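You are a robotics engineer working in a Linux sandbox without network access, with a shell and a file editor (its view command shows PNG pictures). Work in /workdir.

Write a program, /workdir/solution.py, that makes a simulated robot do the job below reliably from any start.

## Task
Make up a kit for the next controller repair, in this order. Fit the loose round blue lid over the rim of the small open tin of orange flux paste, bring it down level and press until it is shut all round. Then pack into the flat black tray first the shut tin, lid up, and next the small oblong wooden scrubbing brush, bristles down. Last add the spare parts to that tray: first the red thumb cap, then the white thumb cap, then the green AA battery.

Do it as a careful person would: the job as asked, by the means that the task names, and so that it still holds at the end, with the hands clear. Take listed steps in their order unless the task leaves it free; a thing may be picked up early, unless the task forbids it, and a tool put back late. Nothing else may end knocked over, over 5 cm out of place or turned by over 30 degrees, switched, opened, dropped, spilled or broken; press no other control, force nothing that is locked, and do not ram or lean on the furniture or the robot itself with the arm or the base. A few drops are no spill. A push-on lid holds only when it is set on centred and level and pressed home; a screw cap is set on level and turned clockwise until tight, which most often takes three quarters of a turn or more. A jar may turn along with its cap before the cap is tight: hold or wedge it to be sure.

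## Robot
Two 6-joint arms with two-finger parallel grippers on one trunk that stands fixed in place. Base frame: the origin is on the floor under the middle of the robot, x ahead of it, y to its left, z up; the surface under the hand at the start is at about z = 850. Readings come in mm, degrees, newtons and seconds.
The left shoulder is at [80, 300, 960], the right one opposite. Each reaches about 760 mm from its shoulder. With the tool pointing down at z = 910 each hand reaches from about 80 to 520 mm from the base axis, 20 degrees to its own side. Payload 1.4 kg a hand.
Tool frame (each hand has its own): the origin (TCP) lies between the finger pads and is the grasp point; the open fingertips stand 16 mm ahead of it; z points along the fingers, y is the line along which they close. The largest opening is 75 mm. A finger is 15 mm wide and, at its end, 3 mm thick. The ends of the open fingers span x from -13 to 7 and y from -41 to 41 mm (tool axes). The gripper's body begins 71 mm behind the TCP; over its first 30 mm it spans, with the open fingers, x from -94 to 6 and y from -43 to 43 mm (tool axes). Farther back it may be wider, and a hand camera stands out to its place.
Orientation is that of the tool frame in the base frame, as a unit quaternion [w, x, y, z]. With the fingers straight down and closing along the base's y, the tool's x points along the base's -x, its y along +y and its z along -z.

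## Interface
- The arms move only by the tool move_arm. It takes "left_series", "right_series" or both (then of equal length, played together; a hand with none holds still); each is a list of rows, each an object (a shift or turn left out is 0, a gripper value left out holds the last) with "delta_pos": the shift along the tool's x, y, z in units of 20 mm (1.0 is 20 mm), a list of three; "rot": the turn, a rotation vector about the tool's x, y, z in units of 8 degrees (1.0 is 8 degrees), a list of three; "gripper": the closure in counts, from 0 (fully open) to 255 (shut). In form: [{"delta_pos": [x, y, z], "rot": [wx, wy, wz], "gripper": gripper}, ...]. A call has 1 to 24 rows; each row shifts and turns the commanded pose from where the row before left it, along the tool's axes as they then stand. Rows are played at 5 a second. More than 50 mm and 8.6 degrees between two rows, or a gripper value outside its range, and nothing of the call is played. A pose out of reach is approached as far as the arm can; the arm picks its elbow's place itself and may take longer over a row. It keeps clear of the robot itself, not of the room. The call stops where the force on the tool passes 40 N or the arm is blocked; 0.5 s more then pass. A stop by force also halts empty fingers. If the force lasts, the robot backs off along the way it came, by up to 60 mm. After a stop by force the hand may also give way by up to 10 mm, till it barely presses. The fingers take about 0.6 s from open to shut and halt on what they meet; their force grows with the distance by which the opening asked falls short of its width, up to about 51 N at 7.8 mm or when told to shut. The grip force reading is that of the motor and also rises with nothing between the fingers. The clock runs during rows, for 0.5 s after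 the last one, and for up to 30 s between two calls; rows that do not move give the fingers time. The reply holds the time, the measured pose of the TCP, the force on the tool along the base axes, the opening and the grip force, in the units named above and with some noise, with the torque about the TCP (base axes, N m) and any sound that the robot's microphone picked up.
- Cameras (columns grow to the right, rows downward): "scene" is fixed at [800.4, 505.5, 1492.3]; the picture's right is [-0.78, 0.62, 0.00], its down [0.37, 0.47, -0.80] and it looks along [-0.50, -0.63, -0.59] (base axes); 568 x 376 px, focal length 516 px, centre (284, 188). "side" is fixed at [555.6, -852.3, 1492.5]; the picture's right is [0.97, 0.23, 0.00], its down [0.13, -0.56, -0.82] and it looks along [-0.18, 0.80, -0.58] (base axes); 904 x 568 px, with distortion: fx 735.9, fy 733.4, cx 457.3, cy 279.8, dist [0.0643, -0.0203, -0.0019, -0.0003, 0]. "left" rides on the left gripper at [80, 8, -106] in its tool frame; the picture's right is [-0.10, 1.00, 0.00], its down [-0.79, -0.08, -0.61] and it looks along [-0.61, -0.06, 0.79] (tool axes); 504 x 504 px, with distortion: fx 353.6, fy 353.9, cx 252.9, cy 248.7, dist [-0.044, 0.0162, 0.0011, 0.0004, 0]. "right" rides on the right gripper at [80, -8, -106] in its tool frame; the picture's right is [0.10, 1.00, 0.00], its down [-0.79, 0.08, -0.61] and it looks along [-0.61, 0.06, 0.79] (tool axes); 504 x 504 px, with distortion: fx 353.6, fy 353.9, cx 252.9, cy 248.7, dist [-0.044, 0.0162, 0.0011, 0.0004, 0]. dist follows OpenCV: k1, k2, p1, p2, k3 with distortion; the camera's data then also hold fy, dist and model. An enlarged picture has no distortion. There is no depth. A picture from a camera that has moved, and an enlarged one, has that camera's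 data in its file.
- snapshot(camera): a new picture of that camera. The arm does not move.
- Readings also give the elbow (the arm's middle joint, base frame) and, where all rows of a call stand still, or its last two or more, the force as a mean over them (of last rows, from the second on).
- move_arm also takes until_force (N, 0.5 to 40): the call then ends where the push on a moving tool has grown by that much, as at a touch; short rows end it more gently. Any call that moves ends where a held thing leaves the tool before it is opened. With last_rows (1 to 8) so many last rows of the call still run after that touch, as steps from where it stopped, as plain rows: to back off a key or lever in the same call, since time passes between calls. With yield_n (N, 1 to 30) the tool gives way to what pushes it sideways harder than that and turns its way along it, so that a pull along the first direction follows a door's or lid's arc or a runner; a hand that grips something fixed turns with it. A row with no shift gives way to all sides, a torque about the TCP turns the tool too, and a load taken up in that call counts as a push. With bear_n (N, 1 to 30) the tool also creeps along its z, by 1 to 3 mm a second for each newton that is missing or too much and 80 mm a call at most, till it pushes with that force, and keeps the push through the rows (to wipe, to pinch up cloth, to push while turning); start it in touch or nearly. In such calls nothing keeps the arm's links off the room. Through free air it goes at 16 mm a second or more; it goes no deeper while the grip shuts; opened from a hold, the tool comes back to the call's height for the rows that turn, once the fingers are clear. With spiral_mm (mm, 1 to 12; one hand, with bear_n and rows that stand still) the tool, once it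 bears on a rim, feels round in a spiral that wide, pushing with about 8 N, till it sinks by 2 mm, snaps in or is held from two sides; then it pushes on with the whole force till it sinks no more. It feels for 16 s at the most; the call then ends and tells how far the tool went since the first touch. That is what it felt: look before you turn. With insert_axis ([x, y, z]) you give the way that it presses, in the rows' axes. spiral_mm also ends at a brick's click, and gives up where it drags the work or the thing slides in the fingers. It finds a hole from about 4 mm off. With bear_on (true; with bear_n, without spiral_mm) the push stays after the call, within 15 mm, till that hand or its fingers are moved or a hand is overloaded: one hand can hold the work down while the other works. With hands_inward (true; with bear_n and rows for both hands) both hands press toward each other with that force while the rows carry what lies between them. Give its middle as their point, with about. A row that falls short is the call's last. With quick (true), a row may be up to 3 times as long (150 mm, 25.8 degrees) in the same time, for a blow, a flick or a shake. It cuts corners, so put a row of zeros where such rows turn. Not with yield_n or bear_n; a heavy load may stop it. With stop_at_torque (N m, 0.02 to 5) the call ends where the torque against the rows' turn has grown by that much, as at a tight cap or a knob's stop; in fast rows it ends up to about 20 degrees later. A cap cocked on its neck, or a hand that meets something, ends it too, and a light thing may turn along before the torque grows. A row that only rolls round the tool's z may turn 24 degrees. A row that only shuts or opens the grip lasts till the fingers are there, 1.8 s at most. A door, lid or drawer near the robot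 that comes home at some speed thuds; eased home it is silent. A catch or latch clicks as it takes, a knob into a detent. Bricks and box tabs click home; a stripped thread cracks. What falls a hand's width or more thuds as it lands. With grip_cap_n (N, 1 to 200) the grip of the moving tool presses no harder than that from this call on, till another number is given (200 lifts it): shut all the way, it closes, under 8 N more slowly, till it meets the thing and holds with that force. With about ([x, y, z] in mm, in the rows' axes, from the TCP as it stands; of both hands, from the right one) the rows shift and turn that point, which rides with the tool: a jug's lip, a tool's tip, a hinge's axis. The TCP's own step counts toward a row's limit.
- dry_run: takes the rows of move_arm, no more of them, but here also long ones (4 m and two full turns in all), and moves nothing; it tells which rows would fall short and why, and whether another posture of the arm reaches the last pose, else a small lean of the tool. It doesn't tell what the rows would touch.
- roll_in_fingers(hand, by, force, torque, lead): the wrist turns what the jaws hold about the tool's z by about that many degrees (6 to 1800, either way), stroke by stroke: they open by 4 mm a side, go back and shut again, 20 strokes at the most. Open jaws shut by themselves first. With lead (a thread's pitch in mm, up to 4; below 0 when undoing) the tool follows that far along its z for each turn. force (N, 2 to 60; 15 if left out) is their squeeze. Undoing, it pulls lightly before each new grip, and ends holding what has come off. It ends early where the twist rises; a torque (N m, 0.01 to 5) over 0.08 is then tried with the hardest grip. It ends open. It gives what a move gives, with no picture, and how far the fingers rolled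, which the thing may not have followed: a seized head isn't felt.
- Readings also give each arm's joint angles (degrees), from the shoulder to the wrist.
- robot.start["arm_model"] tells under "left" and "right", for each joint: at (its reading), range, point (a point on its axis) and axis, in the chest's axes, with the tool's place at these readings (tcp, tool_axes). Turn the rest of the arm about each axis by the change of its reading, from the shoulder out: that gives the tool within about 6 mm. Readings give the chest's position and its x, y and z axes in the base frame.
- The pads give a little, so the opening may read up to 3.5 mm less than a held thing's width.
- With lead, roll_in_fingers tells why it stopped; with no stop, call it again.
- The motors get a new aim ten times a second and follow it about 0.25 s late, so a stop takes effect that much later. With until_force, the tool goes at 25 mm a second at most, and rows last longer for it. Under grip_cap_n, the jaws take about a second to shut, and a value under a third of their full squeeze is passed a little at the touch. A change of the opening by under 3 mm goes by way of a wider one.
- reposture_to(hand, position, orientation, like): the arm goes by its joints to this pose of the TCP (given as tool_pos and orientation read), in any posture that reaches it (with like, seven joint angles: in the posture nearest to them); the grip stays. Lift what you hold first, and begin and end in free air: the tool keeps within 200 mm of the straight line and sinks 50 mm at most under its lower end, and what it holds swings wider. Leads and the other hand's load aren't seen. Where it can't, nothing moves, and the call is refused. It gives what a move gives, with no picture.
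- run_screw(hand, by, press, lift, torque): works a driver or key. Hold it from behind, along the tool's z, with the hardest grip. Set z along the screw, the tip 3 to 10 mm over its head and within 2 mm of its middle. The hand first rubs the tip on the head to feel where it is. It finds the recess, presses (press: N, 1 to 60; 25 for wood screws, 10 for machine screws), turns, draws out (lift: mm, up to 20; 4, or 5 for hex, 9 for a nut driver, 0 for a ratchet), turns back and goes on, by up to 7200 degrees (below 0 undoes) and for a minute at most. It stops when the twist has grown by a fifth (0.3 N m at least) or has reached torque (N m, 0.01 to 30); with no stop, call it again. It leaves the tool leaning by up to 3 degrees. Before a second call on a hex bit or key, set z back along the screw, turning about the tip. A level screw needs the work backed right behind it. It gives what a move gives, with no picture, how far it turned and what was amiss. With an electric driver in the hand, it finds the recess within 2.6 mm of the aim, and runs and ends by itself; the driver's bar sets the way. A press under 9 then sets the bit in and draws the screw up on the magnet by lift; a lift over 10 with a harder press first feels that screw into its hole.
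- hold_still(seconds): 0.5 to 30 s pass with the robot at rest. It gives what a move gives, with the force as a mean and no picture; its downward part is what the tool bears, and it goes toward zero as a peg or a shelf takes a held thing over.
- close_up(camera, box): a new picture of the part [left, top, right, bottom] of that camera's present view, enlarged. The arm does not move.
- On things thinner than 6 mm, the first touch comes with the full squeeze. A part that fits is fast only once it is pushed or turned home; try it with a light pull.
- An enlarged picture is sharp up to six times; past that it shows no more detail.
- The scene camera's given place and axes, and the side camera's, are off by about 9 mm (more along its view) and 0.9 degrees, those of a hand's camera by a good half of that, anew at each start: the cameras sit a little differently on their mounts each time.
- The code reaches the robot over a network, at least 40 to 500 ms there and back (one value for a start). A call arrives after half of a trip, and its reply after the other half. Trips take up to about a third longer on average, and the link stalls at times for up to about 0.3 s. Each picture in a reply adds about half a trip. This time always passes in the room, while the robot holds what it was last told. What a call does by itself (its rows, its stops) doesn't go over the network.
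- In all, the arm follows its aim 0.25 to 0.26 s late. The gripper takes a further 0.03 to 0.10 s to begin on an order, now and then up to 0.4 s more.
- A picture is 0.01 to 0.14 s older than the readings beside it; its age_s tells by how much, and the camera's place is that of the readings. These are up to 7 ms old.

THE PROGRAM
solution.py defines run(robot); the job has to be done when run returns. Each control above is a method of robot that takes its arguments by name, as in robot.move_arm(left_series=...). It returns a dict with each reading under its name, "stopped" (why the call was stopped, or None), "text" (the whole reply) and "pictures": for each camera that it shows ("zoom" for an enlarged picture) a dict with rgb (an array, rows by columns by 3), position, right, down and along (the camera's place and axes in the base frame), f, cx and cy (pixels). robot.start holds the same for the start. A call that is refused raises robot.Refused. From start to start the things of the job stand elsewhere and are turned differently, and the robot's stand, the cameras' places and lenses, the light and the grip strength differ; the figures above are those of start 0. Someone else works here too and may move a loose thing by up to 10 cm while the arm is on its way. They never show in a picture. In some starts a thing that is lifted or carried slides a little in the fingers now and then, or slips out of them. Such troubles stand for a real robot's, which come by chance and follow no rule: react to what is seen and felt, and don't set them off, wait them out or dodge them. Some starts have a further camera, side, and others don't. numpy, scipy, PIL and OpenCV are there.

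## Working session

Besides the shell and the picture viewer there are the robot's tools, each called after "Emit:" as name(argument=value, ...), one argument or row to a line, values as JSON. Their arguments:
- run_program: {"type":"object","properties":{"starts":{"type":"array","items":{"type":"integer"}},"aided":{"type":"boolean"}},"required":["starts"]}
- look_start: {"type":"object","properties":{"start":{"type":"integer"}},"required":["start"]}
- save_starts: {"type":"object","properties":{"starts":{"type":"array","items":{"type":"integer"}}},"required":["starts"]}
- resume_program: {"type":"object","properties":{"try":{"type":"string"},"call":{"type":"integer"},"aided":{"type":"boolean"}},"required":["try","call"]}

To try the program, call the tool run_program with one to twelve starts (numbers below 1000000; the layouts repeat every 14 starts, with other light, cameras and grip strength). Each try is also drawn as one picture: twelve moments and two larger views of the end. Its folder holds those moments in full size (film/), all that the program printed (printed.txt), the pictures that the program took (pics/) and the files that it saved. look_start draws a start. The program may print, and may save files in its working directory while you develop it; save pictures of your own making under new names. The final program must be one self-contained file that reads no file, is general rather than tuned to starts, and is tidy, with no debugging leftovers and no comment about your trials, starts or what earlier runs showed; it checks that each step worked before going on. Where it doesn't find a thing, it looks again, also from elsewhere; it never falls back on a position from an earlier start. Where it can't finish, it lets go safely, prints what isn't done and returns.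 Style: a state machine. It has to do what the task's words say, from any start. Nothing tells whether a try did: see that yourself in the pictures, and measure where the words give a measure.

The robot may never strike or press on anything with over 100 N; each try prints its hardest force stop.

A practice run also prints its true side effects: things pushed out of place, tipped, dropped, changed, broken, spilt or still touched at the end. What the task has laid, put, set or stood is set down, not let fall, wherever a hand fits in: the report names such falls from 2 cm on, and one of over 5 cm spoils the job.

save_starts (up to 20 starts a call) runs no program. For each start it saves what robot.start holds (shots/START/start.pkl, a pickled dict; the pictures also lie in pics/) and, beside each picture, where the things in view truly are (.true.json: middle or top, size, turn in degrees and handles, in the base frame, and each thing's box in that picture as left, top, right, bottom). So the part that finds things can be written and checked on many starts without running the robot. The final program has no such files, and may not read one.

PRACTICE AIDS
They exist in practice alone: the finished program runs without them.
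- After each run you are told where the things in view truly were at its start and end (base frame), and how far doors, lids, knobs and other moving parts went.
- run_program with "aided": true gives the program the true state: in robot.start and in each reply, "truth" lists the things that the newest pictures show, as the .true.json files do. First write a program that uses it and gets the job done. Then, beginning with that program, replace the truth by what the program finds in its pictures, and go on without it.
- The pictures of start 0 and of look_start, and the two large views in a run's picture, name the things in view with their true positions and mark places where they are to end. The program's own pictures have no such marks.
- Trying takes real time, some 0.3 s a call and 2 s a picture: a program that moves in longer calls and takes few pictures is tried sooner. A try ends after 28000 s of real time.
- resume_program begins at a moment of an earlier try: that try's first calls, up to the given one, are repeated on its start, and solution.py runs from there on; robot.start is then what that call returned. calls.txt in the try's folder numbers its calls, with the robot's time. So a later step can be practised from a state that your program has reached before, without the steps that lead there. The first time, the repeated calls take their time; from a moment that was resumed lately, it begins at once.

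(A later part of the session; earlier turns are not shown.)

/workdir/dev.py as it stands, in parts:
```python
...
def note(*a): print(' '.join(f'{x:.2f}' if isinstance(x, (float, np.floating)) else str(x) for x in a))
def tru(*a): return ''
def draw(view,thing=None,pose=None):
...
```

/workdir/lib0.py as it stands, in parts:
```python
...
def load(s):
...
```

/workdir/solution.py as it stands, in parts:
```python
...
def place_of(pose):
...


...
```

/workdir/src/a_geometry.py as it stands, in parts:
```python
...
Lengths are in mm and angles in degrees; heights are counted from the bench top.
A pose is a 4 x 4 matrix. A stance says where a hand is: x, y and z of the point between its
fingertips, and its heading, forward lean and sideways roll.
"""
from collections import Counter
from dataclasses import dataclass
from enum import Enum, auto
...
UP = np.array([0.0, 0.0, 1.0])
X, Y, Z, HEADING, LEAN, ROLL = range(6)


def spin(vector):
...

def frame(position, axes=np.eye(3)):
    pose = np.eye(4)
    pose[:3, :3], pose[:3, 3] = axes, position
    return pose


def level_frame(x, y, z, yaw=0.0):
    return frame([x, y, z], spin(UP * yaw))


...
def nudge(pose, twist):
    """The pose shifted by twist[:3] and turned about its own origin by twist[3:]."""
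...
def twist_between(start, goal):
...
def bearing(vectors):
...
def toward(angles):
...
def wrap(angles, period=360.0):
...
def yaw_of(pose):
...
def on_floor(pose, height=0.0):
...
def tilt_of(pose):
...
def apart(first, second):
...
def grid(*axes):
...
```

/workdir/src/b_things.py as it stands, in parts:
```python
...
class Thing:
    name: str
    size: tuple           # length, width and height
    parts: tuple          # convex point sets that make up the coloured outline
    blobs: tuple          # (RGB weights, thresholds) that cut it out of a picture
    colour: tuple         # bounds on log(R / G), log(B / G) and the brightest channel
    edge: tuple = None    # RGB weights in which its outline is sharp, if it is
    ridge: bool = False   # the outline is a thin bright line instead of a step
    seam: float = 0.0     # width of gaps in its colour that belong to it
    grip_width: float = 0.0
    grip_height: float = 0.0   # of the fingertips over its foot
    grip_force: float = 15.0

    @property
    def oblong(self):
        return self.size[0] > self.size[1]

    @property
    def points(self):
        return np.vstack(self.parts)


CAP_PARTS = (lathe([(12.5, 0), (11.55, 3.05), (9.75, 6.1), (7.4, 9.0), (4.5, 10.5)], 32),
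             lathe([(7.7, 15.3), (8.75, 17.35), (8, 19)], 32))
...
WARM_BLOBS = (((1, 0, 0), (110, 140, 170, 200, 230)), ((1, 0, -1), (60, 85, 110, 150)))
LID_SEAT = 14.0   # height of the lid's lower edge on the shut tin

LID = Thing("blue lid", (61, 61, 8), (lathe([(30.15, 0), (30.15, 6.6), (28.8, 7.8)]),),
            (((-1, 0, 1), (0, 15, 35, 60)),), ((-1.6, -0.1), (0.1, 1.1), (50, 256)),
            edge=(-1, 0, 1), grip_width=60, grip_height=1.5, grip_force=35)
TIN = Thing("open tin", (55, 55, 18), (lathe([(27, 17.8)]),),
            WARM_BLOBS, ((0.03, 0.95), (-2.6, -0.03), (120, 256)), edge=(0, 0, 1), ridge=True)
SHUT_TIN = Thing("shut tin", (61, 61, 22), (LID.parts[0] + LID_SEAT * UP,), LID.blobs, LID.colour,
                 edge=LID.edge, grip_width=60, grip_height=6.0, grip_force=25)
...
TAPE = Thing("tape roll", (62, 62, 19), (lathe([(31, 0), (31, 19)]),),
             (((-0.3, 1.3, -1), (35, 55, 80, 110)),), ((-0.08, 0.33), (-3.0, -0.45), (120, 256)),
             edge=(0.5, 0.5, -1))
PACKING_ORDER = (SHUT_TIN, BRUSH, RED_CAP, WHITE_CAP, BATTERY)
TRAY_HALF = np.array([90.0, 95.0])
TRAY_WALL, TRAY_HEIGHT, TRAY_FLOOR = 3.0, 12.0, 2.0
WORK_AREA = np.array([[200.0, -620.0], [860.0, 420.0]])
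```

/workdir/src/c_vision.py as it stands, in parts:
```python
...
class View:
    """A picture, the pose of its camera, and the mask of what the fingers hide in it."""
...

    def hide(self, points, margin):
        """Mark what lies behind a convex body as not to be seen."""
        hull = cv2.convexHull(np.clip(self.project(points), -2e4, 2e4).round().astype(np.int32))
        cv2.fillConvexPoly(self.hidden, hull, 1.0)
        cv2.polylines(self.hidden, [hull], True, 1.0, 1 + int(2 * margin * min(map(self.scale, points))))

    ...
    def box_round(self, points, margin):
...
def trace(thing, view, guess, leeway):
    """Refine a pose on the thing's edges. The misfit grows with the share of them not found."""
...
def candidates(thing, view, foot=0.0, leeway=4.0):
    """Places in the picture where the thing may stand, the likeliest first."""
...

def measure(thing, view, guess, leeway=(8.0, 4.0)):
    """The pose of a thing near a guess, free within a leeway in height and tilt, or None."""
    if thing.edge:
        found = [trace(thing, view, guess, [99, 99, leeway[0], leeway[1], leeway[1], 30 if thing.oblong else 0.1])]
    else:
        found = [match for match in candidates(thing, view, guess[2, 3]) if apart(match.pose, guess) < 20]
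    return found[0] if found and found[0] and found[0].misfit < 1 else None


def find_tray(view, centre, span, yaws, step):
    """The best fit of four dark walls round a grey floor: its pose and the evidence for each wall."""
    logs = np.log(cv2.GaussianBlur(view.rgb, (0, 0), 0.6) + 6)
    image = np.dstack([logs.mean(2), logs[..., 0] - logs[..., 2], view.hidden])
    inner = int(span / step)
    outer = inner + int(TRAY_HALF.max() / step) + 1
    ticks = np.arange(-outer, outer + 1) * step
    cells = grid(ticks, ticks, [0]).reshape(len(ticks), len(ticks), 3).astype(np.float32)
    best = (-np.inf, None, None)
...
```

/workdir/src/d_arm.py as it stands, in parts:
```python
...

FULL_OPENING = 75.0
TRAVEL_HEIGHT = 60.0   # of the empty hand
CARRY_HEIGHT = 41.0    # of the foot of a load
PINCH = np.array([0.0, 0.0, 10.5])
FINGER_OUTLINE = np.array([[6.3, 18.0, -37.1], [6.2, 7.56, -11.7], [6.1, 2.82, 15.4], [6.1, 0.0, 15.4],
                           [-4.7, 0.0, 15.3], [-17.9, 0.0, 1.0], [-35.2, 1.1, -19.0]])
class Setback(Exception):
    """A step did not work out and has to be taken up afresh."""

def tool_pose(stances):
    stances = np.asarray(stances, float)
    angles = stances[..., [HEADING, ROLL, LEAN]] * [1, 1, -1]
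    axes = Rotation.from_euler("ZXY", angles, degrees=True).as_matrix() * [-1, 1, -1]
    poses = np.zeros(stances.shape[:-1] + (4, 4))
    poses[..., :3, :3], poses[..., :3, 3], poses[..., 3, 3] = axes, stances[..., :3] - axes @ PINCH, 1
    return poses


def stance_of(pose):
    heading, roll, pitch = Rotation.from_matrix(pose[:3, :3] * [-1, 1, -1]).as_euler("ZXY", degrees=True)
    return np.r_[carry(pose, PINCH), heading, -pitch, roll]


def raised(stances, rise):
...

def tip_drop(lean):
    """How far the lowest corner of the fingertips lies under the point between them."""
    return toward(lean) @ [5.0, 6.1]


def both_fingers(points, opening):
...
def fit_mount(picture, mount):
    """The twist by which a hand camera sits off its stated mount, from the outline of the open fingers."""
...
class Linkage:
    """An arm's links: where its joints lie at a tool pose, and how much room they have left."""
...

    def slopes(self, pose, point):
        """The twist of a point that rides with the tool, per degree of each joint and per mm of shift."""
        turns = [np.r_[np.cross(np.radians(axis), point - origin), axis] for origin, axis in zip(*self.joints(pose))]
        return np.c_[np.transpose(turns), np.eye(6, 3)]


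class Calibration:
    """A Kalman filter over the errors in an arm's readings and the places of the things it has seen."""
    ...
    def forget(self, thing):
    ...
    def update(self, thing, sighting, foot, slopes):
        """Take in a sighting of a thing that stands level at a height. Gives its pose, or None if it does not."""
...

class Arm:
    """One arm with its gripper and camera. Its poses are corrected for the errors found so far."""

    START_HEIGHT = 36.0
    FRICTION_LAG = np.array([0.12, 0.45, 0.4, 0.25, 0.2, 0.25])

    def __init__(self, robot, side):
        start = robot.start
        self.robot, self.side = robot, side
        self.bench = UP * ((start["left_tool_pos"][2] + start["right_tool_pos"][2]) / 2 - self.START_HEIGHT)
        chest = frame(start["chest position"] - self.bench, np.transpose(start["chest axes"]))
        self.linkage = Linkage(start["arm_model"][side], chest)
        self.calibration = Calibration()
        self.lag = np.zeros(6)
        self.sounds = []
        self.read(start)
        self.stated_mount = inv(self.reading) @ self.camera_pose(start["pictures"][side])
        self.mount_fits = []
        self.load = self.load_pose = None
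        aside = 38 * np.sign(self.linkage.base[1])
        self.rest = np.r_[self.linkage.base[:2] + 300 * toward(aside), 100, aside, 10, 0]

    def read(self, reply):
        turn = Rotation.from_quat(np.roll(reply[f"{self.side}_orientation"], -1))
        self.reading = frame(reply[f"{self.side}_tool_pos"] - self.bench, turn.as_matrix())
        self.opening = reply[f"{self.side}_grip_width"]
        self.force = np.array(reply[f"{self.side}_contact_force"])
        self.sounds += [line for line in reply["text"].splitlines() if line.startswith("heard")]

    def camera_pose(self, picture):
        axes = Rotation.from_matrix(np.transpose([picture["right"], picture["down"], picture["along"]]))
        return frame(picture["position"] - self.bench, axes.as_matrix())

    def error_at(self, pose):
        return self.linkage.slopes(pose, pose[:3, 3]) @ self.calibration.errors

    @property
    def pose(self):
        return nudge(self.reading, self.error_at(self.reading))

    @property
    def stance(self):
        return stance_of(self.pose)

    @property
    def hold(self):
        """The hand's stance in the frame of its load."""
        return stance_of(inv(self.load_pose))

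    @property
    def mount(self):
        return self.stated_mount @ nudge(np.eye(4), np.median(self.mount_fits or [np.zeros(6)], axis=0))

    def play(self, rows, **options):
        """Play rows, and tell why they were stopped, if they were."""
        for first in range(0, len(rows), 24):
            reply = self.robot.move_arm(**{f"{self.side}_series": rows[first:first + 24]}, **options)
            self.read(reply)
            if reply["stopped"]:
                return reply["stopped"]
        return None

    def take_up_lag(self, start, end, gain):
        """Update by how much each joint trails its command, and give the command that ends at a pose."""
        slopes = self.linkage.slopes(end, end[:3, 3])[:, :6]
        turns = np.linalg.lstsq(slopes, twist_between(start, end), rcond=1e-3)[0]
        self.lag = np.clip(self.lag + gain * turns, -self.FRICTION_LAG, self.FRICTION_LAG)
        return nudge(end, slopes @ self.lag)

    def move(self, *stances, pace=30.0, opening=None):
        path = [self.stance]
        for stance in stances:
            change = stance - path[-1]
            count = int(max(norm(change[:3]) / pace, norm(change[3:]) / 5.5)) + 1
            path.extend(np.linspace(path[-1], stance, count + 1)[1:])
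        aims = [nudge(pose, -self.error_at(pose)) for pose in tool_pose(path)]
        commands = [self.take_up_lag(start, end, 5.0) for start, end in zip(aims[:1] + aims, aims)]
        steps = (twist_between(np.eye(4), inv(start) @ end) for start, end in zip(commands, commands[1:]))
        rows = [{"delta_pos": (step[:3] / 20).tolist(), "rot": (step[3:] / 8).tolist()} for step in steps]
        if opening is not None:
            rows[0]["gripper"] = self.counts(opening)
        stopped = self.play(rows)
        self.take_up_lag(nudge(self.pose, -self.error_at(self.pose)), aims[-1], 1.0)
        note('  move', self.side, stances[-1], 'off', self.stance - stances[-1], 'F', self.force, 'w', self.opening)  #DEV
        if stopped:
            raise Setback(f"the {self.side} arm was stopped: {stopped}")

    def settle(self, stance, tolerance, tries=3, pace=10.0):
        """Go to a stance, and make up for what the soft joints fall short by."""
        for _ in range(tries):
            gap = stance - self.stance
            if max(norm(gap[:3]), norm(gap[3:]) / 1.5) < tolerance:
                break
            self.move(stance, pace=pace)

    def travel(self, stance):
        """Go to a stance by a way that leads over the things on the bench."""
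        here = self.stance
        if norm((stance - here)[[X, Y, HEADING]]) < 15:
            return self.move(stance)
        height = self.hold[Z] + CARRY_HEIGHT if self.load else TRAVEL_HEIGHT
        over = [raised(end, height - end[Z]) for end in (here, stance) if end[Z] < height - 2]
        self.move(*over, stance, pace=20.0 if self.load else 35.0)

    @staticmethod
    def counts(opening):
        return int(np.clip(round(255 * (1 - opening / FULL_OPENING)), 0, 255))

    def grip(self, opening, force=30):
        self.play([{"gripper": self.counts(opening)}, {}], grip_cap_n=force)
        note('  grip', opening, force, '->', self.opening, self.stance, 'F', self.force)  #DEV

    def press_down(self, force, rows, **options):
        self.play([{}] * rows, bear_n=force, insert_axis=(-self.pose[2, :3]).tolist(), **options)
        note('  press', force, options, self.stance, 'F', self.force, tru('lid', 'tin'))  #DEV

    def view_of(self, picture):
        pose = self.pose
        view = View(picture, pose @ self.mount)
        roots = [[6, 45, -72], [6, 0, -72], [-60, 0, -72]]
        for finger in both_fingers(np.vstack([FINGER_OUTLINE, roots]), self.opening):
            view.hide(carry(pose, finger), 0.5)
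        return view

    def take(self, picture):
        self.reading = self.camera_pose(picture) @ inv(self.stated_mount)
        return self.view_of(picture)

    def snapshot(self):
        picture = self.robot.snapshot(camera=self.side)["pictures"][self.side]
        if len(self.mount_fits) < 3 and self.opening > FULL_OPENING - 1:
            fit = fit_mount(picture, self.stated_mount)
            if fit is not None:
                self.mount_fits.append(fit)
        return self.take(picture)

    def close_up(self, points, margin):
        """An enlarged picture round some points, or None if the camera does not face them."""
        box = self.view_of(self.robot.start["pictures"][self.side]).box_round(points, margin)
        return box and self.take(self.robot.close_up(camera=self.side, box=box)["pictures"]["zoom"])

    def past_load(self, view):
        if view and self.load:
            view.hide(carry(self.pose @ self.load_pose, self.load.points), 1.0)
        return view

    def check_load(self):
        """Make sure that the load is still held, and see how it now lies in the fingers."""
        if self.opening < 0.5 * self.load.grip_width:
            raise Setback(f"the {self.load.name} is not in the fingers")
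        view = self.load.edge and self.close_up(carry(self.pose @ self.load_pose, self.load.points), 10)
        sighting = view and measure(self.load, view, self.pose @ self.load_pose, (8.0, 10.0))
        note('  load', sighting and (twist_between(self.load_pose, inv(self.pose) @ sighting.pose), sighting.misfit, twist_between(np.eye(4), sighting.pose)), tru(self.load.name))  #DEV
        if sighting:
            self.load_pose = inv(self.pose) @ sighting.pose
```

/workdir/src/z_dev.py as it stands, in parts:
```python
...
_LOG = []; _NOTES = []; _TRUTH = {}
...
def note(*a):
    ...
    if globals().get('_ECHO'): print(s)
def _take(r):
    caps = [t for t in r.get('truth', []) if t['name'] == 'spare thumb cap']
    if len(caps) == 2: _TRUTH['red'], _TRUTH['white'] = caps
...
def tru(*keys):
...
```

```bash
cd /workdir; cp -r src src_v1; python3 - <<'E'
import re
def sub(f,a,b,n=1):
    s=open(f).read(); assert s.count(a)>=1,(f,a); open(f,'w').write(s.replace(a,b) if n==0 else s.replace(a,b,n))
g='src/a_geometry.py'
sub(g,'''    pose = np.eye(4)
    pose[:3, :3], pose[:3, 3] = axes, position
    return pose
''','''    pose = np.zeros(np.shape(position)[:-1] + (4, 4))
    pose[..., :3, :3], pose[..., :3, 3], pose[..., 3, 3] = axes, position, 1
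    return pose
''')
sub(g,'''    return frame([x, y, z], spin(UP * yaw))
''','''    *position, yaw = np.broadcast_arrays(x, y, z, yaw)
    return frame(np.stack(position, -1), Rotation.from_rotvec(yaw[..., None] * UP, degrees=True).as_matrix())


def shifted(poses, x=0.0, y=0.0, z=0.0):
    return frame([x, y, z]) @ poses
''')
sub(g,'''X, Y, Z, HEADING, LEAN, ROLL = range(6)
''','')
sub(g,'''A pose is a 4 x 4 matrix. A stance says where a hand is: x, y and z of the point between its
fingertips, and its heading, forward lean and sideways roll.
''','''A pose is a 4 x 4 matrix; that of a thing has its origin in the middle of the thing's foot.
A hold is the pose of a hand in the frame of the thing that it grips.
''')
c='src/c_vision.py'
s=open(c).read()
a=s.index('def measure(');b=s.index('def find_tray')
s=s[:a]+'''def measure(thing, view, guess, tilt=6.0):
    """The pose of a thing near a guess that may be tilted off by about so much, or None."""
    if thing.edge:
        found = [trace(thing, view, guess, [99, 99, HEIGHT_LEEWAY, tilt, tilt, 30 if thing.oblong else tilt])]
    else:
        found = [match for match in candidates(thing, view, guess[2, 3], HEIGHT_LEEWAY)
                 if apart(match.pose, guess) < 25]
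    return found[0] if found and found[0] and found[0].misfit < 1 else None


def middle_of_toppled(thing, view, guess):
    """The middle of a small thing that lies on its side or its head near a guess, or None."""
    middle = level_frame(0, 0, thing.size[2] / 2)
    turns = [[180, 0, 0], *(np.r_[102 * toward(yaw), 0] for yaw in range(0, 360, 30))]
    found = [measure(thing, view, nudge(guess @ middle, np.r_[0, 0, 0, turn]) @ inv(middle), 15.0) for turn in turns]
    best = min(filter(None, found), key=lambda sighting: sighting.misfit, default=None)
    return best and (best.pose @ middle)[:3, 3]


'''+s[b:]
s=s.replace('''seeing

''','''seeing

HEIGHT_LEEWAY = 12.0   # a thing that a hand camera sees may lie on another

''',1)
open(c,'w').write(s)

d='src/d_arm.py'
s=open(d).read()
a=s.index('def tool_pose');b=s.index('def tip_drop')
s=s[:a]+'''def tool_pose(stances):
    """Poses from stances: x, y and z of the point between the fingertips, heading, forward lean and roll."""
    stances = np.asarray(stances, float)
    angles = stances[..., [HEADING, ROLL, LEAN]] * [1, 1, -1]
    axes = Rotation.from_euler("ZXY", angles, degrees=True).as_matrix() * [-1, 1, -1]
    return frame(stances[..., :3] - axes @ PINCH, axes)


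def stance_of(poses):
    angles = Rotation.from_matrix(poses[..., :3, :3] * [-1, 1, -1]).as_euler("ZXY", degrees=True)
    return np.concatenate([poses[..., :3, :3] @ PINCH + poses[..., :3, 3], angles[..., [0, 2, 1]] * [1, -1, 1]], -1)


'''+s[b:]
s=s.replace('''FULL_OPENING = 75.0
TRAVEL_HEIGHT = 60.0   # of the empty hand
CARRY_HEIGHT = 41.0    # of the foot of a load
''','''HEADING, LEAN, ROLL = 3, 4, 5
FULL_OPENING = 75.0
TRAVEL_HEIGHT = 60.0   # of the empty hand
CARRY_HEIGHT = 43.0    # of the foot of a load
''')
a=s.index('class Arm:')
s=s[:a]+'''class Arm:
    """One arm with its gripper and camera. Its poses are corrected for the errors found so far."""

    START_HEIGHT = 36.0
    FRICTION_LAG = np.array([0.12, 0.6, 0.4, 0.22, 0.22, 0.25])   # by so much each joint trails its command
    STIFFNESS = np.array([80.0, 80.0, 80.0, 10.0, 10.0, 10.0])    # in N m per radian

    def __init__(self, robot, side):
        start = robot.start
        self.robot, self.side = robot, side
        self.origin = UP * ((start["left_tool_pos"][2] + start["right_tool_pos"][2]) / 2 - self.START_HEIGHT)
        chest = frame(start["chest position"] - self.origin, np.transpose(start["chest axes"]))
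        self.linkage = Linkage(start["arm_model"][side], chest)
        self.base = self.linkage.base[:2]
        self.calibration = Calibration()
        self.lag = np.zeros(6)
        self.read(start)
        self.stated_mount = inv(self.reading) @ self.camera_pose(start["pictures"][side])
        self.mount_fits = []
        self.load = self.hold = None
        aside = 38 * np.sign(self.base[1])
        self.rest = tool_pose([*self.base + 300 * toward(aside), 100, aside, 10, 0])

    def read(self, reply):
        turn = Rotation.from_quat(np.roll(reply[f"{self.side}_orientation"], -1))
        self.reading = frame(reply[f"{self.side}_tool_pos"] - self.origin, turn.as_matrix())
        self.opening = reply[f"{self.side}_grip_width"]

    def camera_pose(self, picture):
        axes = Rotation.from_matrix(np.transpose([picture["right"], picture["down"], picture["along"]]))
        return frame(picture["position"] - self.origin, axes.as_matrix())

    def error_at(self, pose):
        return self.linkage.slopes(pose) @ self.calibration.errors

    @property
    def pose(self):
        return nudge(self.reading, self.error_at(self.reading))

    @property
    def load_pose(self):
        return self.pose @ inv(self.hold)

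    @property
    def mount(self):
        return self.stated_mount @ nudge(np.eye(4), np.median(self.mount_fits or [np.zeros(6)], axis=0))

    def play(self, rows, **options):
        """Play rows, and give the text of the replies."""
        text = ""
        for first in range(0, len(rows), 24):
            reply = self.robot.move_arm(**{f"{self.side}_series": rows[first:first + 24]}, **options)
            self.read(reply)
            if reply["stopped"]:
                self.lag = np.zeros(6)
                raise Setback(f"the {self.side} arm was stopped: {reply['stopped']}")
            text += reply["text"]
        return text

    def follow(self, commands):
        steps = (twist_between(np.eye(4), inv(start) @ end) for start, end in zip(commands, commands[1:]))
        return self.play([{"delta_pos": (step[:3] / 20).tolist(), "rot": (step[3:] / 8).tolist()} for step in steps])

    def take_up_lag(self, start, end, gain):
        """Update by how much each joint trails its command, and give the command that ends at a pose."""
        slopes = self.linkage.slopes(end)[:, :6]
        turns = np.linalg.lstsq(slopes, twist_between(start, end), rcond=1e-3)[0]
        self.lag = np.clip(self.lag + gain * turns, -self.FRICTION_LAG, self.FRICTION_LAG)
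        return nudge(end, slopes @ self.lag)

    def move(self, goal, pace=30.0):
        """Go straight to a pose, by so many mm a row."""
        start, end = stance_of(self.pose), stance_of(goal)
        count = int(max(norm((end - start)[:3]) / pace, norm((end - start)[3:]) / 5.5)) + 1
        aims = [nudge(pose, -self.error_at(pose)) for pose in tool_pose(np.linspace(start, end, count + 1))]
        self.follow([self.take_up_lag(last, aim, 5.0) for last, aim in zip(aims[:1] + aims, aims)])
        self.take_up_lag(self.pose, goal, 1.0)
        note('  move', self.side, end, 'off', stance_of(self.pose) - end, 'F', _LOG[-1][2][self.side + '_contact_force'], 'w', self.opening)  #DEV

    def settle(self, goal, tolerance, tries=3, pace=8.0):
        """Go to a pose, and make up for what the soft joints fall short by."""
        for _ in range(tries):
            gap = stance_of(goal) - stance_of(self.pose)
            if max(norm(gap[:3]), norm(gap[3:]) / 1.5) < tolerance:
                break
            self.move(goal, pace)

    def clear_of_things(self, pose):
        """The pose, raised as far as the hand and its load need to pass over the things on the bench."""
        lack = CARRY_HEIGHT - (pose @ inv(self.hold))[2, 3] if self.load else TRAVEL_HEIGHT - stance_of(pose)[2]
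        return shifted(pose, z=max(lack, 0))

    def lift(self):
        self.settle(self.clear_of_things(self.pose), 3.5, 2, pace=12.0)

    def travel(self, goal):
        """Go to a pose by a way that leads over the things on the bench."""
        if apart(self.pose, goal) > 15 or norm(twist_between(self.pose, goal)[3:]) > 15:
            self.lift()
            self.move(self.clear_of_things(goal), 20.0 if self.load else 35.0)
        self.settle(goal, 4.0, 2, pace=15.0)

    def grip(self, opening, force=30):
        counts = int(np.clip(round(255 * (1 - opening / FULL_OPENING)), 0, 255))
        self.play([{"gripper": counts}, {}], grip_cap_n=force)
        note('  grip', opening, force, '->', self.opening, stance_of(self.pose))  #DEV

    def press(self, force):
        """Bear straight down on the load by bending each soft joint, and ease off. Tell whether it snapped."""
        levers = np.degrees(self.linkage.slopes(self.pose, self.load_pose)[2, :6]) / 1000
        bends = np.degrees(-force * levers / self.STIFFNESS)
        ramp = [self.reading]
        for _ in range(9):
            ramp.append(nudge(ramp[-1], self.linkage.slopes(ramp[-1])[:, :6] @ bends / 9))
        text = self.follow(ramp + ramp[-1:] * 5 + ramp[::-1])
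        self.take_up_lag(self.reading, ramp[0], 1.0)
        note('  press', force, stance_of(self.pose), 'snap' in text, tru('lid', 'tin'))  #DEV
        return "snap" in text

    def view_of(self, picture):
        pose = self.pose
        view = View(picture, pose @ self.mount)
        roots = [[6, 45, -72], [6, 0, -72], [-60, 0, -72]]
        for finger in both_fingers(np.vstack([FINGER_OUTLINE, roots]), self.opening):
            view.hide(carry(pose, finger), 0.5)
        return view

    def take(self, picture):
        self.reading = self.camera_pose(picture) @ inv(self.stated_mount)
        return self.view_of(picture)

    def snapshot(self):
        picture = self.robot.snapshot(camera=self.side)["pictures"][self.side]
        if len(self.mount_fits) < 5 and self.opening > FULL_OPENING - 1:
            fit = fit_mount(picture, self.stated_mount)
            if fit is not None:
                self.mount_fits.append(fit)
        return self.take(picture)

    def close_up(self, thing, pose):
        """An enlarged picture round a thing at a pose, or None if the camera does not face it."""
        box = self.view_of(self.robot.start["pictures"][self.side]).box_round(carry(pose, thing.points), 12)
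        return box and self.take(self.robot.close_up(camera=self.side, box=box)["pictures"]["zoom"])

    def past_load(self, view):
        if view and self.load:
            view.hide(carry(self.load_pose, self.load.points), 1.0)
        return view

    def has_load(self):
        return self.load is not None and self.opening > 0.5 * self.load.grip_width

    def check_load(self):
        """Make sure that the load is still held, and see how it now lies in the fingers."""
        if not self.has_load():
            raise Setback(f"the {self.load.name} is not in the fingers")
        view = self.load.edge and self.close_up(self.load, self.load_pose)
        sighting = view and measure(self.load, view, self.load_pose, 10.0)
        note('  load', sighting and (twist_between(self.load_pose, sighting.pose), sighting.misfit, place_of(sighting.pose), round(tilt_of(sighting.pose), 1)), tru(self.load.name))  #DEV
        if sighting:
            self.hold = inv(sighting.pose) @ self.pose


'''
s=s.replace('''    def slopes(self, pose, point):
        """The twist of a point that rides with the tool, per degree of each joint and per mm of shift."""
''','''    def slopes(self, pose, rider=None):
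        """The twist of the tool, or of a frame that rides with it, per degree of each joint and per mm of shift."""
        point = (pose if rider is None else rider)[:3, 3]
''')
open(d,'w').write(s)
sub('src/b_things.py','''    @property
    def points(self):''','''    @property
    def small(self):
        return self.size[1] < 30

    @property
    def points(self):''')
E
cat > src/e_plan.py <<'E'
# ---------------------------------------------------------------------------- planning

LEANS = np.arange(5, 56, 5.0)
FINGER_POINTS = np.array([[6, 3, 15.4], [-5, 3, 15.3], [6, 4.5, 6], [-11, 3, 8], [6, 6, -3], [-18, 3, 1],
                          [6, 7.5, -12], [-27, 4, -9], [6, 12, -24], [6, 18, -37], [6, 24, -50]])
BODY_POINTS = np.vstack([grid([6], [-43, 0, 43], [-71]), grid([97], [-20, 0, 20], [-105, -126])])


def footprint(thing, pose):
    """An obstacle: the ends of a line on the bench, the radius round it, and its height."""
    half = toward(yaw_of(pose)) * (thing.size[0] - thing.size[1]) / 2
    return pose[:2, 3] - half, pose[:2, 3] + half, thing.size[1] / 2, pose[2, 3] + thing.size[2]


def tray_corners(tray):
    return carry(tray, np.c_[[[1, 1], [-1, 1], [-1, -1], [1, -1]] * (TRAY_HALF - TRAY_WALL / 2), np.zeros(4)])[:, :2]


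def tray_walls(tray):
    corners = tray_corners(tray)
    return [(corners[k - 1], corners[k], TRAY_WALL / 2, TRAY_HEIGHT) for k in range(4)]


def clearance(points, obstacles):
    """For each set of points, the least distance to any obstacle."""
    least = np.full(len(points), 999.0)
    for start, end, radius, height in obstacles:
        offsets, line = points[..., :2] - start, end - start
        along = np.clip(offsets @ line / max(line @ line, 1e-6), 0, 1)
        beside = norm(offsets - along[..., None] * line, axis=-1) - radius
        least = np.minimum(least, np.maximum(beside, 2 * (points[..., 2] - height)).min(1))
    return least


def room_round(thing, poses, obstacles):
    spine = grid(np.unique(np.linspace(-0.5, 0.5, 7) * (thing.size[0] - thing.size[1])), [0], [-99])
    return clearance(carry(poses, spine), obstacles) - thing.size[1] / 2


def approach_opening(thing):
    return min(FULL_OPENING, thing.size[1] * 1.6 + 12)


def release_opening(thing):
    return min(FULL_OPENING, thing.size[1] + 14)


def shortfall(values, wanted):
    return np.maximum(wanted - values, 0) ** 2


def effort(arm, poses, opening, obstacles):
    """How awkward hand poses are: near the end of the reach, twisted, or close to other things."""
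    slack = np.minimum(arm.linkage.slack(poses), arm.linkage.slack(shifted(poses, z=CARRY_HEIGHT)) + 6)
    stances = stance_of(poses)
    twist = wrap(stances[:, HEADING] - bearing(stances[:, :2] - arm.base))
    fingers = carry(poses, np.vstack(both_fingers(FINGER_POINTS, opening)))
    body = carry(poses, BODY_POINTS) - 5 * UP
    room = np.min([clearance(fingers, obstacles), clearance(body, obstacles) - 5, body[..., 2].min(1)], axis=0)
    return (shortfall(slack, 25) / 100 + shortfall(slack, 3) + (twist / 40) ** 2 + (stances[:, ROLL] / 10) ** 2
            + shortfall(room, 12) / 8 + 3 * shortfall(room, 3) + shortfall(fingers[..., 2].min(1), 0))


def possible_holds(thing):
    """Holds on a thing, the lean of each, and how much less secure each is than the best."""
    if thing.oblong:
        shifts = np.linspace(-1, 1, 7) * (thing.size[0] / 2 - 20)
        shift, skew, end, lean = grid(shifts, np.arange(-30, 31, 5), [0, 180], LEANS).T
    else:
        shift, skew, end, lean = grid([0], [0], np.arange(0, 360, 5), LEANS).T
    holds = tool_pose(np.c_[shift, 0 * shift, thing.grip_height + tip_drop(lean), end + skew, lean, 0 * lean])
    return holds, lean, (shift / 8) ** 2 + (skew / 6) ** 2 + ((lean - 20) / 14) ** 2 + shortfall(-lean, -40) / 25


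def plan_slot(arm, thing, hold, tray, obstacles):
    """The best pose in the tray for a thing held in a given way, and its cost.

    Large things keep out of the corner that the other arm reaches best."""
    inside = TRAY_HALF - TRAY_WALL - thing.size[1] / 2 - 4
    x, y, turn = grid(*(np.linspace(-half, half, 17) for half in inside), np.arange(-75, 76, 15)).T
    spots = carry(tray, np.c_[x, y, 0 * x])[:, :2]
    slots = level_frame(*spots.T, TRAY_FLOOR, bearing(spots - arm.base) + turn - stance_of(hold)[HEADING])
    room = room_round(thing, slots, obstacles)
    roomy = room >= min(3, room.max())
    slots, room = slots[roomy], room[roomy]
    costs = effort(arm, slots @ hold, release_opening(thing), obstacles) + shortfall(room, 14) / 6
    if not thing.small:
        corner = min(tray_corners(tray), key=lambda corner: norm(corner - arm.base * [1, -1]))
        costs += shortfall(room_round(thing, slots, [(corner, corner, 0, 0)]), 135) / 400
    return slots[costs.argmin()], costs.min()


def plan_seat(arm, hold, tin, obstacles):
    """The best pose on the tin for the lid held in a given way, and its cost."""
    seats = level_frame(*tin[:2, 3], LID_SEAT, np.arange(0, 360, 5))
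    costs = effort(arm, seats @ hold, FULL_OPENING, obstacles)
    return seats[costs.argmin()], costs.min()


def plan_hooking(arm, seat, obstacles):
    """Poses that fit the lid: tilted, its low edge goes down beside the rim, draws the tin in, and levels out."""
    steps = ((6, 12, 22), (6, 12, 15), (-6, 12, 15), (-12, 0, 14.5), (-12.5, 0, 13))   # offset, tilt, low edge

    def lid_poses(side):
        low = np.r_[toward(bearing(seat[:2, 3] - arm.base) + side), 0]
        return np.array([nudge(on_floor(seat, edge + LID_BORE * np.sin(np.radians(tilt))),
                               np.r_[offset * low, tilt * np.cross(UP, low)]) for offset, tilt, edge in steps])

    def cost(poses):
        return (effort(arm, poses @ arm.hold, FULL_OPENING, obstacles).mean()
                + shortfall(room_round(LID, poses[-1:], obstacles), 25).sum() / 20)

    return min(lid_poses(90), lid_poses(-90), key=cost)


def viewing_pose(arm, point):
    """A pose from which the hand camera looks steeply down on a point, clear of the fingers."""
    heading = bearing(point - arm.base)
    lean, short = grid(np.arange(15, 36, 5), np.arange(20, 300, 10)).T
    back = VIEWING_HEIGHT * np.tan(np.radians(lean)) + short
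    poses = tool_pose(np.c_[point - back[:, None] * toward(heading),
                            np.tile([VIEWING_HEIGHT, heading], (len(lean), 1)), lean, 0 * lean])
    return poses[(shortfall(arm.linkage.slack(poses), 15) + short + 3 * lean).argmin()]


E
cat > src/f_bench.py <<'E'
# ---------------------------------------------------------------------------- keeping track of the bench


class Bench:
    """Where the tray and the things were last seen, and the ways of looking for them."""

    def __init__(self, robot):
        self.robot = robot
        self.arms = [Arm(robot, side) for side in ("left", "right")]
        self.poses = {}
        self.askew = set()   # things that do not stand level on the bench or the tray's floor
        self.tray = None

    def obstacles(self, *but):
        things = [footprint(thing, pose) for thing, pose in self.poses.items() if thing not in but]
        return things + tray_walls(self.tray)

    def floor_under(self, pose):
        return TRAY_FLOOR * (abs((inv(self.tray) @ pose)[:2, 3]) < TRAY_HALF).all()

    def is_packed(self, thing):
        spread = abs(carry(inv(self.tray) @ self.poses[thing], thing.points)[:, :2])
        return thing not in self.askew and (spread < TRAY_HALF + 6).all()

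    def expect(self, thing, pose):
        """Note that a thing has been handled and should now be near a pose."""
        self.poses[thing] = on_floor(pose, self.floor_under(pose))
        for arm in self.arms:
            arm.calibration.forget(thing)

    def record(self, thing, pose):
        """Note a thing's pose; of those that look alike, take the one turned least from the last."""
        turn = yaw_of(self.poses.get(thing, pose)) - yaw_of(pose)
        self.poses[thing] = pose @ level_frame(0, 0, 0, turn - thing.oblong * wrap(turn, 180))

    def park(self, but=None):
        for arm in self.arms:
            if arm is not but and apart(arm.pose, arm.rest) > 30:
                arm.travel(arm.rest)

    def arms_for(self, point):
        """The arms, that one first which is better placed to look at a point."""
        return sorted(self.arms, key=lambda arm: norm(point - arm.base) + norm(point - arm.pose[:2, 3]) / 4)

    def face(self, arm, point):
        self.park(but=arm)
        arm.travel(viewing_pose(arm, point))

    def fixed_views(self):
        self.park()
        names = [name for name in ("side", "scene") if name in self.robot.start["pictures"]]
        pictures = [self.robot.snapshot(camera=name)["pictures"][name] for name in names]
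        return [View(picture, self.arms[0].camera_pose(picture)) for picture in pictures]

    def survey(self, things):
        """Get rough places of things from the fixed cameras, and tell whether a hand camera finds the tray."""
        views = self.fixed_views()
        for thing in things:
            found = [match for view in views for match in candidates(thing, view)]
            if found and thing not in self.poses:
                self.poses[thing] = on_floor(min(found, key=lambda match: match.misfit).pose)
        trays = [find_tray(view, WORK_AREA.mean(0), 280, range(0, 180, 3), 3.0) for view in views]
        guesses = [pose for pose, _ in sorted(trays, key=lambda tray: -tray[1].sum())]
        note('overview', {t.name: place_of(p) for t, p in self.poses.items()}, [(place_of(t[0]), t[1]) for t in trays])  #DEV
        if self.tray is None:
            self.tray = guesses[0]
        for point in chain((guess[:2, 3] for guess in guesses), SWEEP):
            arm = self.arms_for(point)[0]
            self.face(arm, point)
            if self.see_tray(arm, point):
                return True
        return False

    def see_tray(self, arm, point):
        """Look for the tray round a point with a hand camera. What lies in it moves along."""
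        view = arm.past_load(arm.snapshot())
        rough, _ = find_tray(view, point, 130, range(0, 180, 3), 2.5)
        fits = [find_tray(view, guess[:2, 3], span, yaw_of(guess) + np.arange(-4, 5), 1.5)
                for guess, span in ((self.tray, 18), (rough, 6))]
        pose, walls = fits[int(fits[1][1].sum() > fits[0][1].sum() + 0.3)]
        note('  tray', place_of(pose), walls, 'wide', place_of(fits[1][0]), fits[1][1], tru('tray'))  #DEV
        if min(walls[:2].max(), walls[2:].max()) < 0.2 or walls.sum() < 1:
            return False
        change = pose @ level_frame(0, 0, 0, 90 * round((yaw_of(self.tray) - yaw_of(pose)) / 90)) @ inv(self.tray)
        self.poses.update({thing: change @ old for thing, old in self.poses.items() if self.floor_under(old)})
        self.tray = pose
        self.see_neighbours(view, arm.load)
        return True

    def see_neighbours(self, view, *but):
        """Refresh the places of the other things that a hand picture shows clearly."""
        for thing, old in self.poses.items():
            matches = [] if thing in but else candidates(thing, view, self.floor_under(old))
            near = [match.pose for match in matches
                    if match.misfit < 0.4 and apart(match.pose, old) < 130 and view.looks_down_on(match.pose)]
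            if near:
                self.record(thing, on_floor(near[0], self.floor_under(near[0])))

    def examine(self, arm, thing, guess):
        """Measure a thing in a close-up round a guess at its pose, and tell whether it is there."""
        view = arm.past_load(arm.close_up(thing, guess))
        sighting = view and measure(thing, view, guess)
        if sighting:
            slopes = arm.linkage.slopes(arm.pose, sighting.pose)
            level = arm.calibration.update(thing, sighting, self.floor_under(sighting.pose), slopes)
            pose, askew = (sighting.pose, True) if level is None else (level, False)
        elif view and thing.parts is CAP_PARTS and (middle := middle_of_toppled(thing, view, guess)) is not None:
            pose, askew = level_frame(*middle - 14 * UP), middle[2] > 24
            note('  TOPPLED', middle)  #DEV
        else:
            note('  examine failed', thing.name, place_of(guess), tru(thing.name))  #DEV
            return False
        self.record(thing, pose)
        self.askew = self.askew | {thing} if askew else self.askew - {thing}
        note('seen', thing.name, place_of(self.poses[thing]), 'ASKEW' * int(askew), tru(thing.name))  #DEV
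        return True

    def see(self, arm, thing):
        """Look for a thing with a hand camera from where it is."""
        view = arm.past_load(arm.snapshot())
        guesses = [match.pose for match in candidates(thing, view, 0, HEIGHT_LEEWAY) if view.looks_down_on(match.pose)]
        if not any(self.examine(arm, thing, guess) for guess in guesses[:2]):
            note('NOT SEEN', thing.name, tru(thing.name))  #DEV
            return False
        view.pose = arm.pose @ arm.mount
        self.see_neighbours(view, thing, arm.load)
        return True

    def outlooks(self, thing):
        """Arms and points to look at: where the thing was, where the fixed cameras suggest, and all over."""
        if thing in self.poses:
            point = self.poses[thing][:2, 3]
            yield from ((arm, point) for arm in self.arms_for(point) if norm(point - arm.base) < 750)
        found = [match for view in self.fixed_views() for match in candidates(thing, view)[:2]]
        for point in chain((match.pose[:2, 3] for match in sorted(found, key=lambda match: match.misfit)), SWEEP):
            yield self.arms_for(point)[0], point

    def find(self, thing):
        """Look for a thing until a hand camera has measured it."""
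        for arm, point in self.outlooks(thing):
            self.face(arm, point)
            if self.see(arm, thing):
                return
        raise Setback(f"the {thing.name} was not found")


E
cat > src/g_job.py <<'E'
# ---------------------------------------------------------------------------- the job


class State(Enum):
    SURVEY = auto()
    FIND_LID = auto()
    FIND_NEXT = auto()
    APPROACH = auto()
    GRASP = auto()
    ALIGN_LID = auto()
    FIT_LID = auto()
    PRESS_LID = auto()
    CHECK_LID = auto()
    CARRY = auto()
    SET_DOWN = auto()
    INSPECT = auto()
    RECOVER = auto()
    GIVE_UP = auto()
    DONE = auto()


class Job:
    """The state machine. Each state has a method of its name that acts, checks and gives the next state."""

    MOST_VISITS = 16     # of one state for one thing
    MOST_SETBACKS = 6    # with one thing

    def __init__(self, robot):
        self.troubles = (Setback, robot.Refused)
        self.bench = Bench(robot)
        self.arm = self.bench.arms[0]
        self.thing = LID
        self.hold = self.goal = None
        self.tray_known = self.tin_shut = False
        self.packed = []
        self.visits = Counter()

    def run(self):
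        state = State.SURVEY
        while state is not State.DONE:
            self.visits[state, self.thing] += 1
            if self.visits[state, self.thing] > (self.MOST_SETBACKS if state is State.RECOVER else self.MOST_VISITS):
                state = State.GIVE_UP
            note('==', state.name, self.thing.name)  #DEV
            try:
                state = getattr(self, state.name.lower())()
            except self.troubles as trouble:
                note('SETBACK', trouble, tru(self.thing.name))  #DEV
                print(f"{state.name}: {trouble}")
                state = State.RECOVER

    def resume(self):
        return State.SURVEY if not self.tray_known else State.FIND_NEXT if self.tin_shut else State.FIND_LID

    def plan_delivery(self, arm, hold):
        """Where the thing is to go when an arm has this hold on it, and at what cost."""
        bench = self.bench
        if self.thing is LID:
            return plan_seat(arm, hold, bench.poses[TIN], bench.obstacles(LID, TIN))
        return plan_slot(arm, self.thing, hold, bench.tray, bench.obstacles(self.thing))

    def plan_grasp(self):
        """The arm and the hold that suit both the taking and the putting down."""
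        thing, bench = self.thing, self.bench
        holds, leans, risks = possible_holds(thing)
        hands = bench.poses[thing] @ holds
        best = (np.inf, None, None)
        for arm in bench.arms_for(bench.poses[thing][:2, 3]):
            elsewhere = norm((stance_of(hands) - stance_of(arm.pose))[:, 3:], axis=1) > 4
            costs = risks + effort(arm, hands, approach_opening(thing), bench.obstacles(thing)) + 1.5 * elsewhere
            for choice in sorted((np.where(leans == lean, costs, np.inf).argmin() for lean in LEANS), key=costs.item):
                if costs[choice] < best[0]:
                    total = costs[choice] + self.plan_delivery(arm, holds[choice])[1]
                    best = min(best, (total, arm, holds[choice]), key=lambda option: option[0])
        note('plan', best[0], best[1].side, stance_of(best[2]))  #DEV
        return best[1:]

    def let_go(self):
        arm = self.arm
        self.bench.expect(arm.load, arm.load_pose)
        arm.grip(max(release_opening(arm.load), arm.opening + 10))
        arm.load = None
        arm.lift()
        arm.grip(FULL_OPENING)

    def lower_to(self, place):
        """Take the load over a place and bring it gently down there."""
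        arm = self.arm
        arm.travel(arm.clear_of_things(place @ arm.hold))
        arm.check_load()
        arm.settle(shifted(place, z=TRAY_HEIGHT + 5) @ arm.hold, 2.5)
        arm.move(shifted(place, z=3) @ arm.hold, pace=6.0)
        arm.settle(shifted(place, z=-1) @ arm.hold, 1.5, 2, pace=3.0)
        note('  down', place_of(arm.load_pose), tru(arm.load.name))  #DEV

    def free_hand(self):
        """Put back what the hand still holds, and lift it clear."""
        arm = self.arm
        if arm.has_load():
            self.lower_to(self.bench.poses[arm.load])
            self.let_go()
        elif arm.load:
            self.bench.expect(arm.load, arm.load_pose)
            arm.load = None
        arm.lift()
        arm.grip(FULL_OPENING)

    # The states

    def survey(self):
        self.tray_known = self.bench.survey(() if self.tin_shut else (LID, TIN, TAPE, *PACKING_ORDER[1:]))
        if not self.tray_known:
            raise Setback("the tray was not found")
        return self.resume()

    def find_lid(self):
        """Find the lid, and the tin too unless the lid lies on it."""
        bench, self.thing = self.bench, LID
        bench.find(LID)
        if TIN not in bench.poses or LID not in bench.askew:
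            bench.find(TIN)
        return State.APPROACH

    def find_next(self):
        """Find the first thing that is not known to be packed. This also checks each set-down."""
        waiting = [thing for thing in PACKING_ORDER if thing not in self.packed]
        if not waiting:
            return State.INSPECT
        self.thing = waiting[0]
        self.bench.find(self.thing)
        if not self.bench.is_packed(self.thing):
            return State.APPROACH
        self.packed.append(self.thing)
        return State.FIND_NEXT

    def approach(self):
        """Hover just over the thing and look again, as it may have been moved meanwhile."""
        thing, bench = self.thing, self.bench
        self.arm, self.hold = self.plan_grasp()
        expected = bench.poses[thing]
        bench.park(but=self.arm)
        self.arm.travel(shifted(expected, z=thing.size[2] - thing.grip_height + 18) @ self.hold)
        if not bench.see(self.arm, thing):
            return self.resume()
        return State.GRASP if norm(twist_between(expected, bench.poses[thing])) < 8 else State.APPROACH

    def grasp(self):
        thing, arm, place = self.thing, self.arm, self.bench.poses[self.thing]
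        hand = place @ self.hold
        arm.grip(approach_opening(thing))
        arm.settle(shifted(hand, z=thing.size[2] - thing.grip_height + 5), 2.5)
        arm.move(shifted(hand, z=3), pace=6.0)
        arm.settle(hand, 1.3, pace=3.0)
        arm.grip(0, thing.grip_force)
        arm.load, arm.hold = thing, inv(place) @ arm.pose
        arm.check_load()
        arm.lift()
        arm.check_load()
        return State.ALIGN_LID if thing is LID else State.CARRY

    def align_lid(self):
        """Bring the lid over the tin, and see both in the hand camera."""
        arm, bench = self.arm, self.bench
        self.goal, _ = self.plan_delivery(arm, arm.hold)
        hover = arm.clear_of_things(self.goal @ arm.hold)
        for distance, direction in ((12, 0), (80, 150), (70, -90)):
            arm.travel(shifted(hover, *distance * toward(stance_of(hover)[HEADING] + direction)))
            arm.check_load()
            if bench.see(arm, TIN):
                return State.FIT_LID if apart(arm.load_pose, bench.poses[TIN]) < 25 else State.ALIGN_LID
        raise Setback("the tin is not to be seen from the hand that holds the lid")

    def fit_lid(self):
        """Look once more from close by, hook the lid over the rim and bring it down level."""
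        arm, bench = self.arm, self.bench
        arm.settle(level_frame(*bench.poses[TIN][:2, 3], TIN.size[2] + 16, yaw_of(self.goal)) @ arm.hold, 2.0)
        arm.check_load()
        if not bench.examine(arm, TIN, bench.poses[TIN]):
            return State.ALIGN_LID
        seat = level_frame(*bench.poses[TIN][:2, 3], LID_SEAT, yaw_of(self.goal))
        above, hooked, *rest = plan_hooking(arm, seat, bench.obstacles(LID, TIN))
        arm.settle(above @ arm.hold, 1.2, pace=5.0)
        note('  hook above', tru('lid', 'tin'))  #DEV
        arm.settle(hooked @ arm.hold, 1.2, pace=2.0)
        note('  hook down', tru('lid', 'tin'))  #DEV
        for pose in rest:
            arm.move(pose @ arm.hold, pace=1.5)
            note('  hook', tru('lid', 'tin'))  #DEV
        bench.expect(TIN, arm.load_pose)
        return State.PRESS_LID

    def press_lid(self):
        """Press harder step by step until the lid snaps, as long as it lies level and goes down."""
        arm = self.arm
        for force, highest in ((8, LID_SEAT + 2.5), (19, LID_SEAT + 1.2), (28, LID_SEAT + 1.2)):
            if arm.press(force):
                break
            arm.check_load()
            if arm.load_pose[2, 3] > highest or tilt_of(arm.load_pose) > 5:
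                arm.lift()
                return State.ALIGN_LID
        self.let_go()
        return State.CHECK_LID

    def check_lid(self):
        """See from above that the lid lies level and at the height that it has on the shut tin."""
        bench = self.bench
        bench.expect(SHUT_TIN, bench.poses.pop(LID))
        bench.find(SHUT_TIN)
        self.tin_shut = SHUT_TIN not in bench.askew
        if self.tin_shut:
            del bench.poses[TIN]
        else:
            bench.expect(LID, bench.poses.pop(SHUT_TIN))
        return self.resume()

    def carry(self):
        """Take the load to the near side of the tray, and see where the tray and its contents are."""
        arm, centre = self.arm, self.bench.tray[:2, 3]
        heading = bearing(centre - arm.base)
        yaw = heading - stance_of(arm.hold)[HEADING]
        arm.travel(level_frame(*centre - 80 * toward(heading), CARRY_HEIGHT, yaw) @ arm.hold)
        self.tray_known = self.bench.see_tray(arm, centre)
        if not self.tray_known:
            raise Setback("the tray is not to be seen")
        return State.SET_DOWN if norm(self.bench.tray[:2, 3] - centre) < 30 else State.CARRY

    def set_down(self):
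        self.goal, _ = self.plan_delivery(self.arm, self.arm.hold)
        note('slot', place_of(self.goal), _)  #DEV
        self.lower_to(self.goal)
        self.let_go()
        return State.FIND_NEXT

    def inspect(self):
        """See that all of the kit still lies in the tray, and take the hands clear."""
        for thing in reversed(PACKING_ORDER):
            self.bench.find(thing)
            if not self.bench.is_packed(thing):
                self.packed.remove(thing)
        if len(self.packed) < len(PACKING_ORDER):
            return State.FIND_NEXT
        self.bench.park()
        print("The kit is made up.")
        return State.DONE

    def recover(self):
        self.free_hand()
        return self.resume()

    def give_up(self):
        for step in (self.free_hand, self.free_hand, self.bench.park):
            with suppress(*self.troubles):
                step()
        undone = [f"pack the {thing.name}" for thing in PACKING_ORDER if thing not in self.packed]
        print("Not done:", ", ".join(["shut the tin"] * (not self.tin_shut) + undone) or "the last check of the kit")
        return State.DONE


def run(robot):
    Job(robot).run()
E
python3 - <<'E'
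def sub(f,a,b):
    s=open(f).read(); assert s.count(a)==1,(f,a); open(f,'w').write(s.replace(a,b))
sub('/workdir/src/a_geometry.py','from dataclasses','from contextlib import suppress\nfrom dataclasses')
sub('/workdir/src/b_things.py',"on the shut tin\n","on the shut tin\nLID_BORE = 28.6   # its inner radius\n")
sub('/workdir/src/b_things.py',"[860.0, 420.0]])\n","[860.0, 420.0]])\nSWEEP = grid(np.arange(-480, 330, 200), [340, 510, 680])[:, ::-1]   # points from which all of it is seen\n")
sub('/workdir/src/d_arm.py',"TRAVEL_HEIGHT = 60.0   # of the empty hand\nCARRY_HEIGHT = 43.0    #","VIEWING_HEIGHT = 130.0\nTRAVEL_HEIGHT = 60.0   # of the empty hand\nCARRY_HEIGHT = 43.0    #")
sub('/workdir/src/c_vision.py','''    def hide(self''','''    def looks_down_on(self, pose):
        return apart(pose, self.pose) < 3 * self.pose[2, 3]

    def hide(self''')
sub('/workdir/src/z_dev.py','def _take(r):','def place_of(p): return np.r_[p[:3, 3], yaw_of(p)]\ndef _take(r):')
sub('/workdir/dev.py','def tru(*a)','def place_of(p): return np.r_[p[:3, 3], yaw_of(p)]\ndef tru(*a)')
E
cd /workdir; ./build.sh dev; cat lib0.py | head -20
```

```text
1335 solution.py
import pickle, json, glob, numpy as np
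def load(s):
    d=pickle.load(open(f'shots/{s}/start.pkl','rb'))
    tr=json.load(open(f'shots/{s}/pics/000_scene.true.json'))['things']
    return d,tr
```

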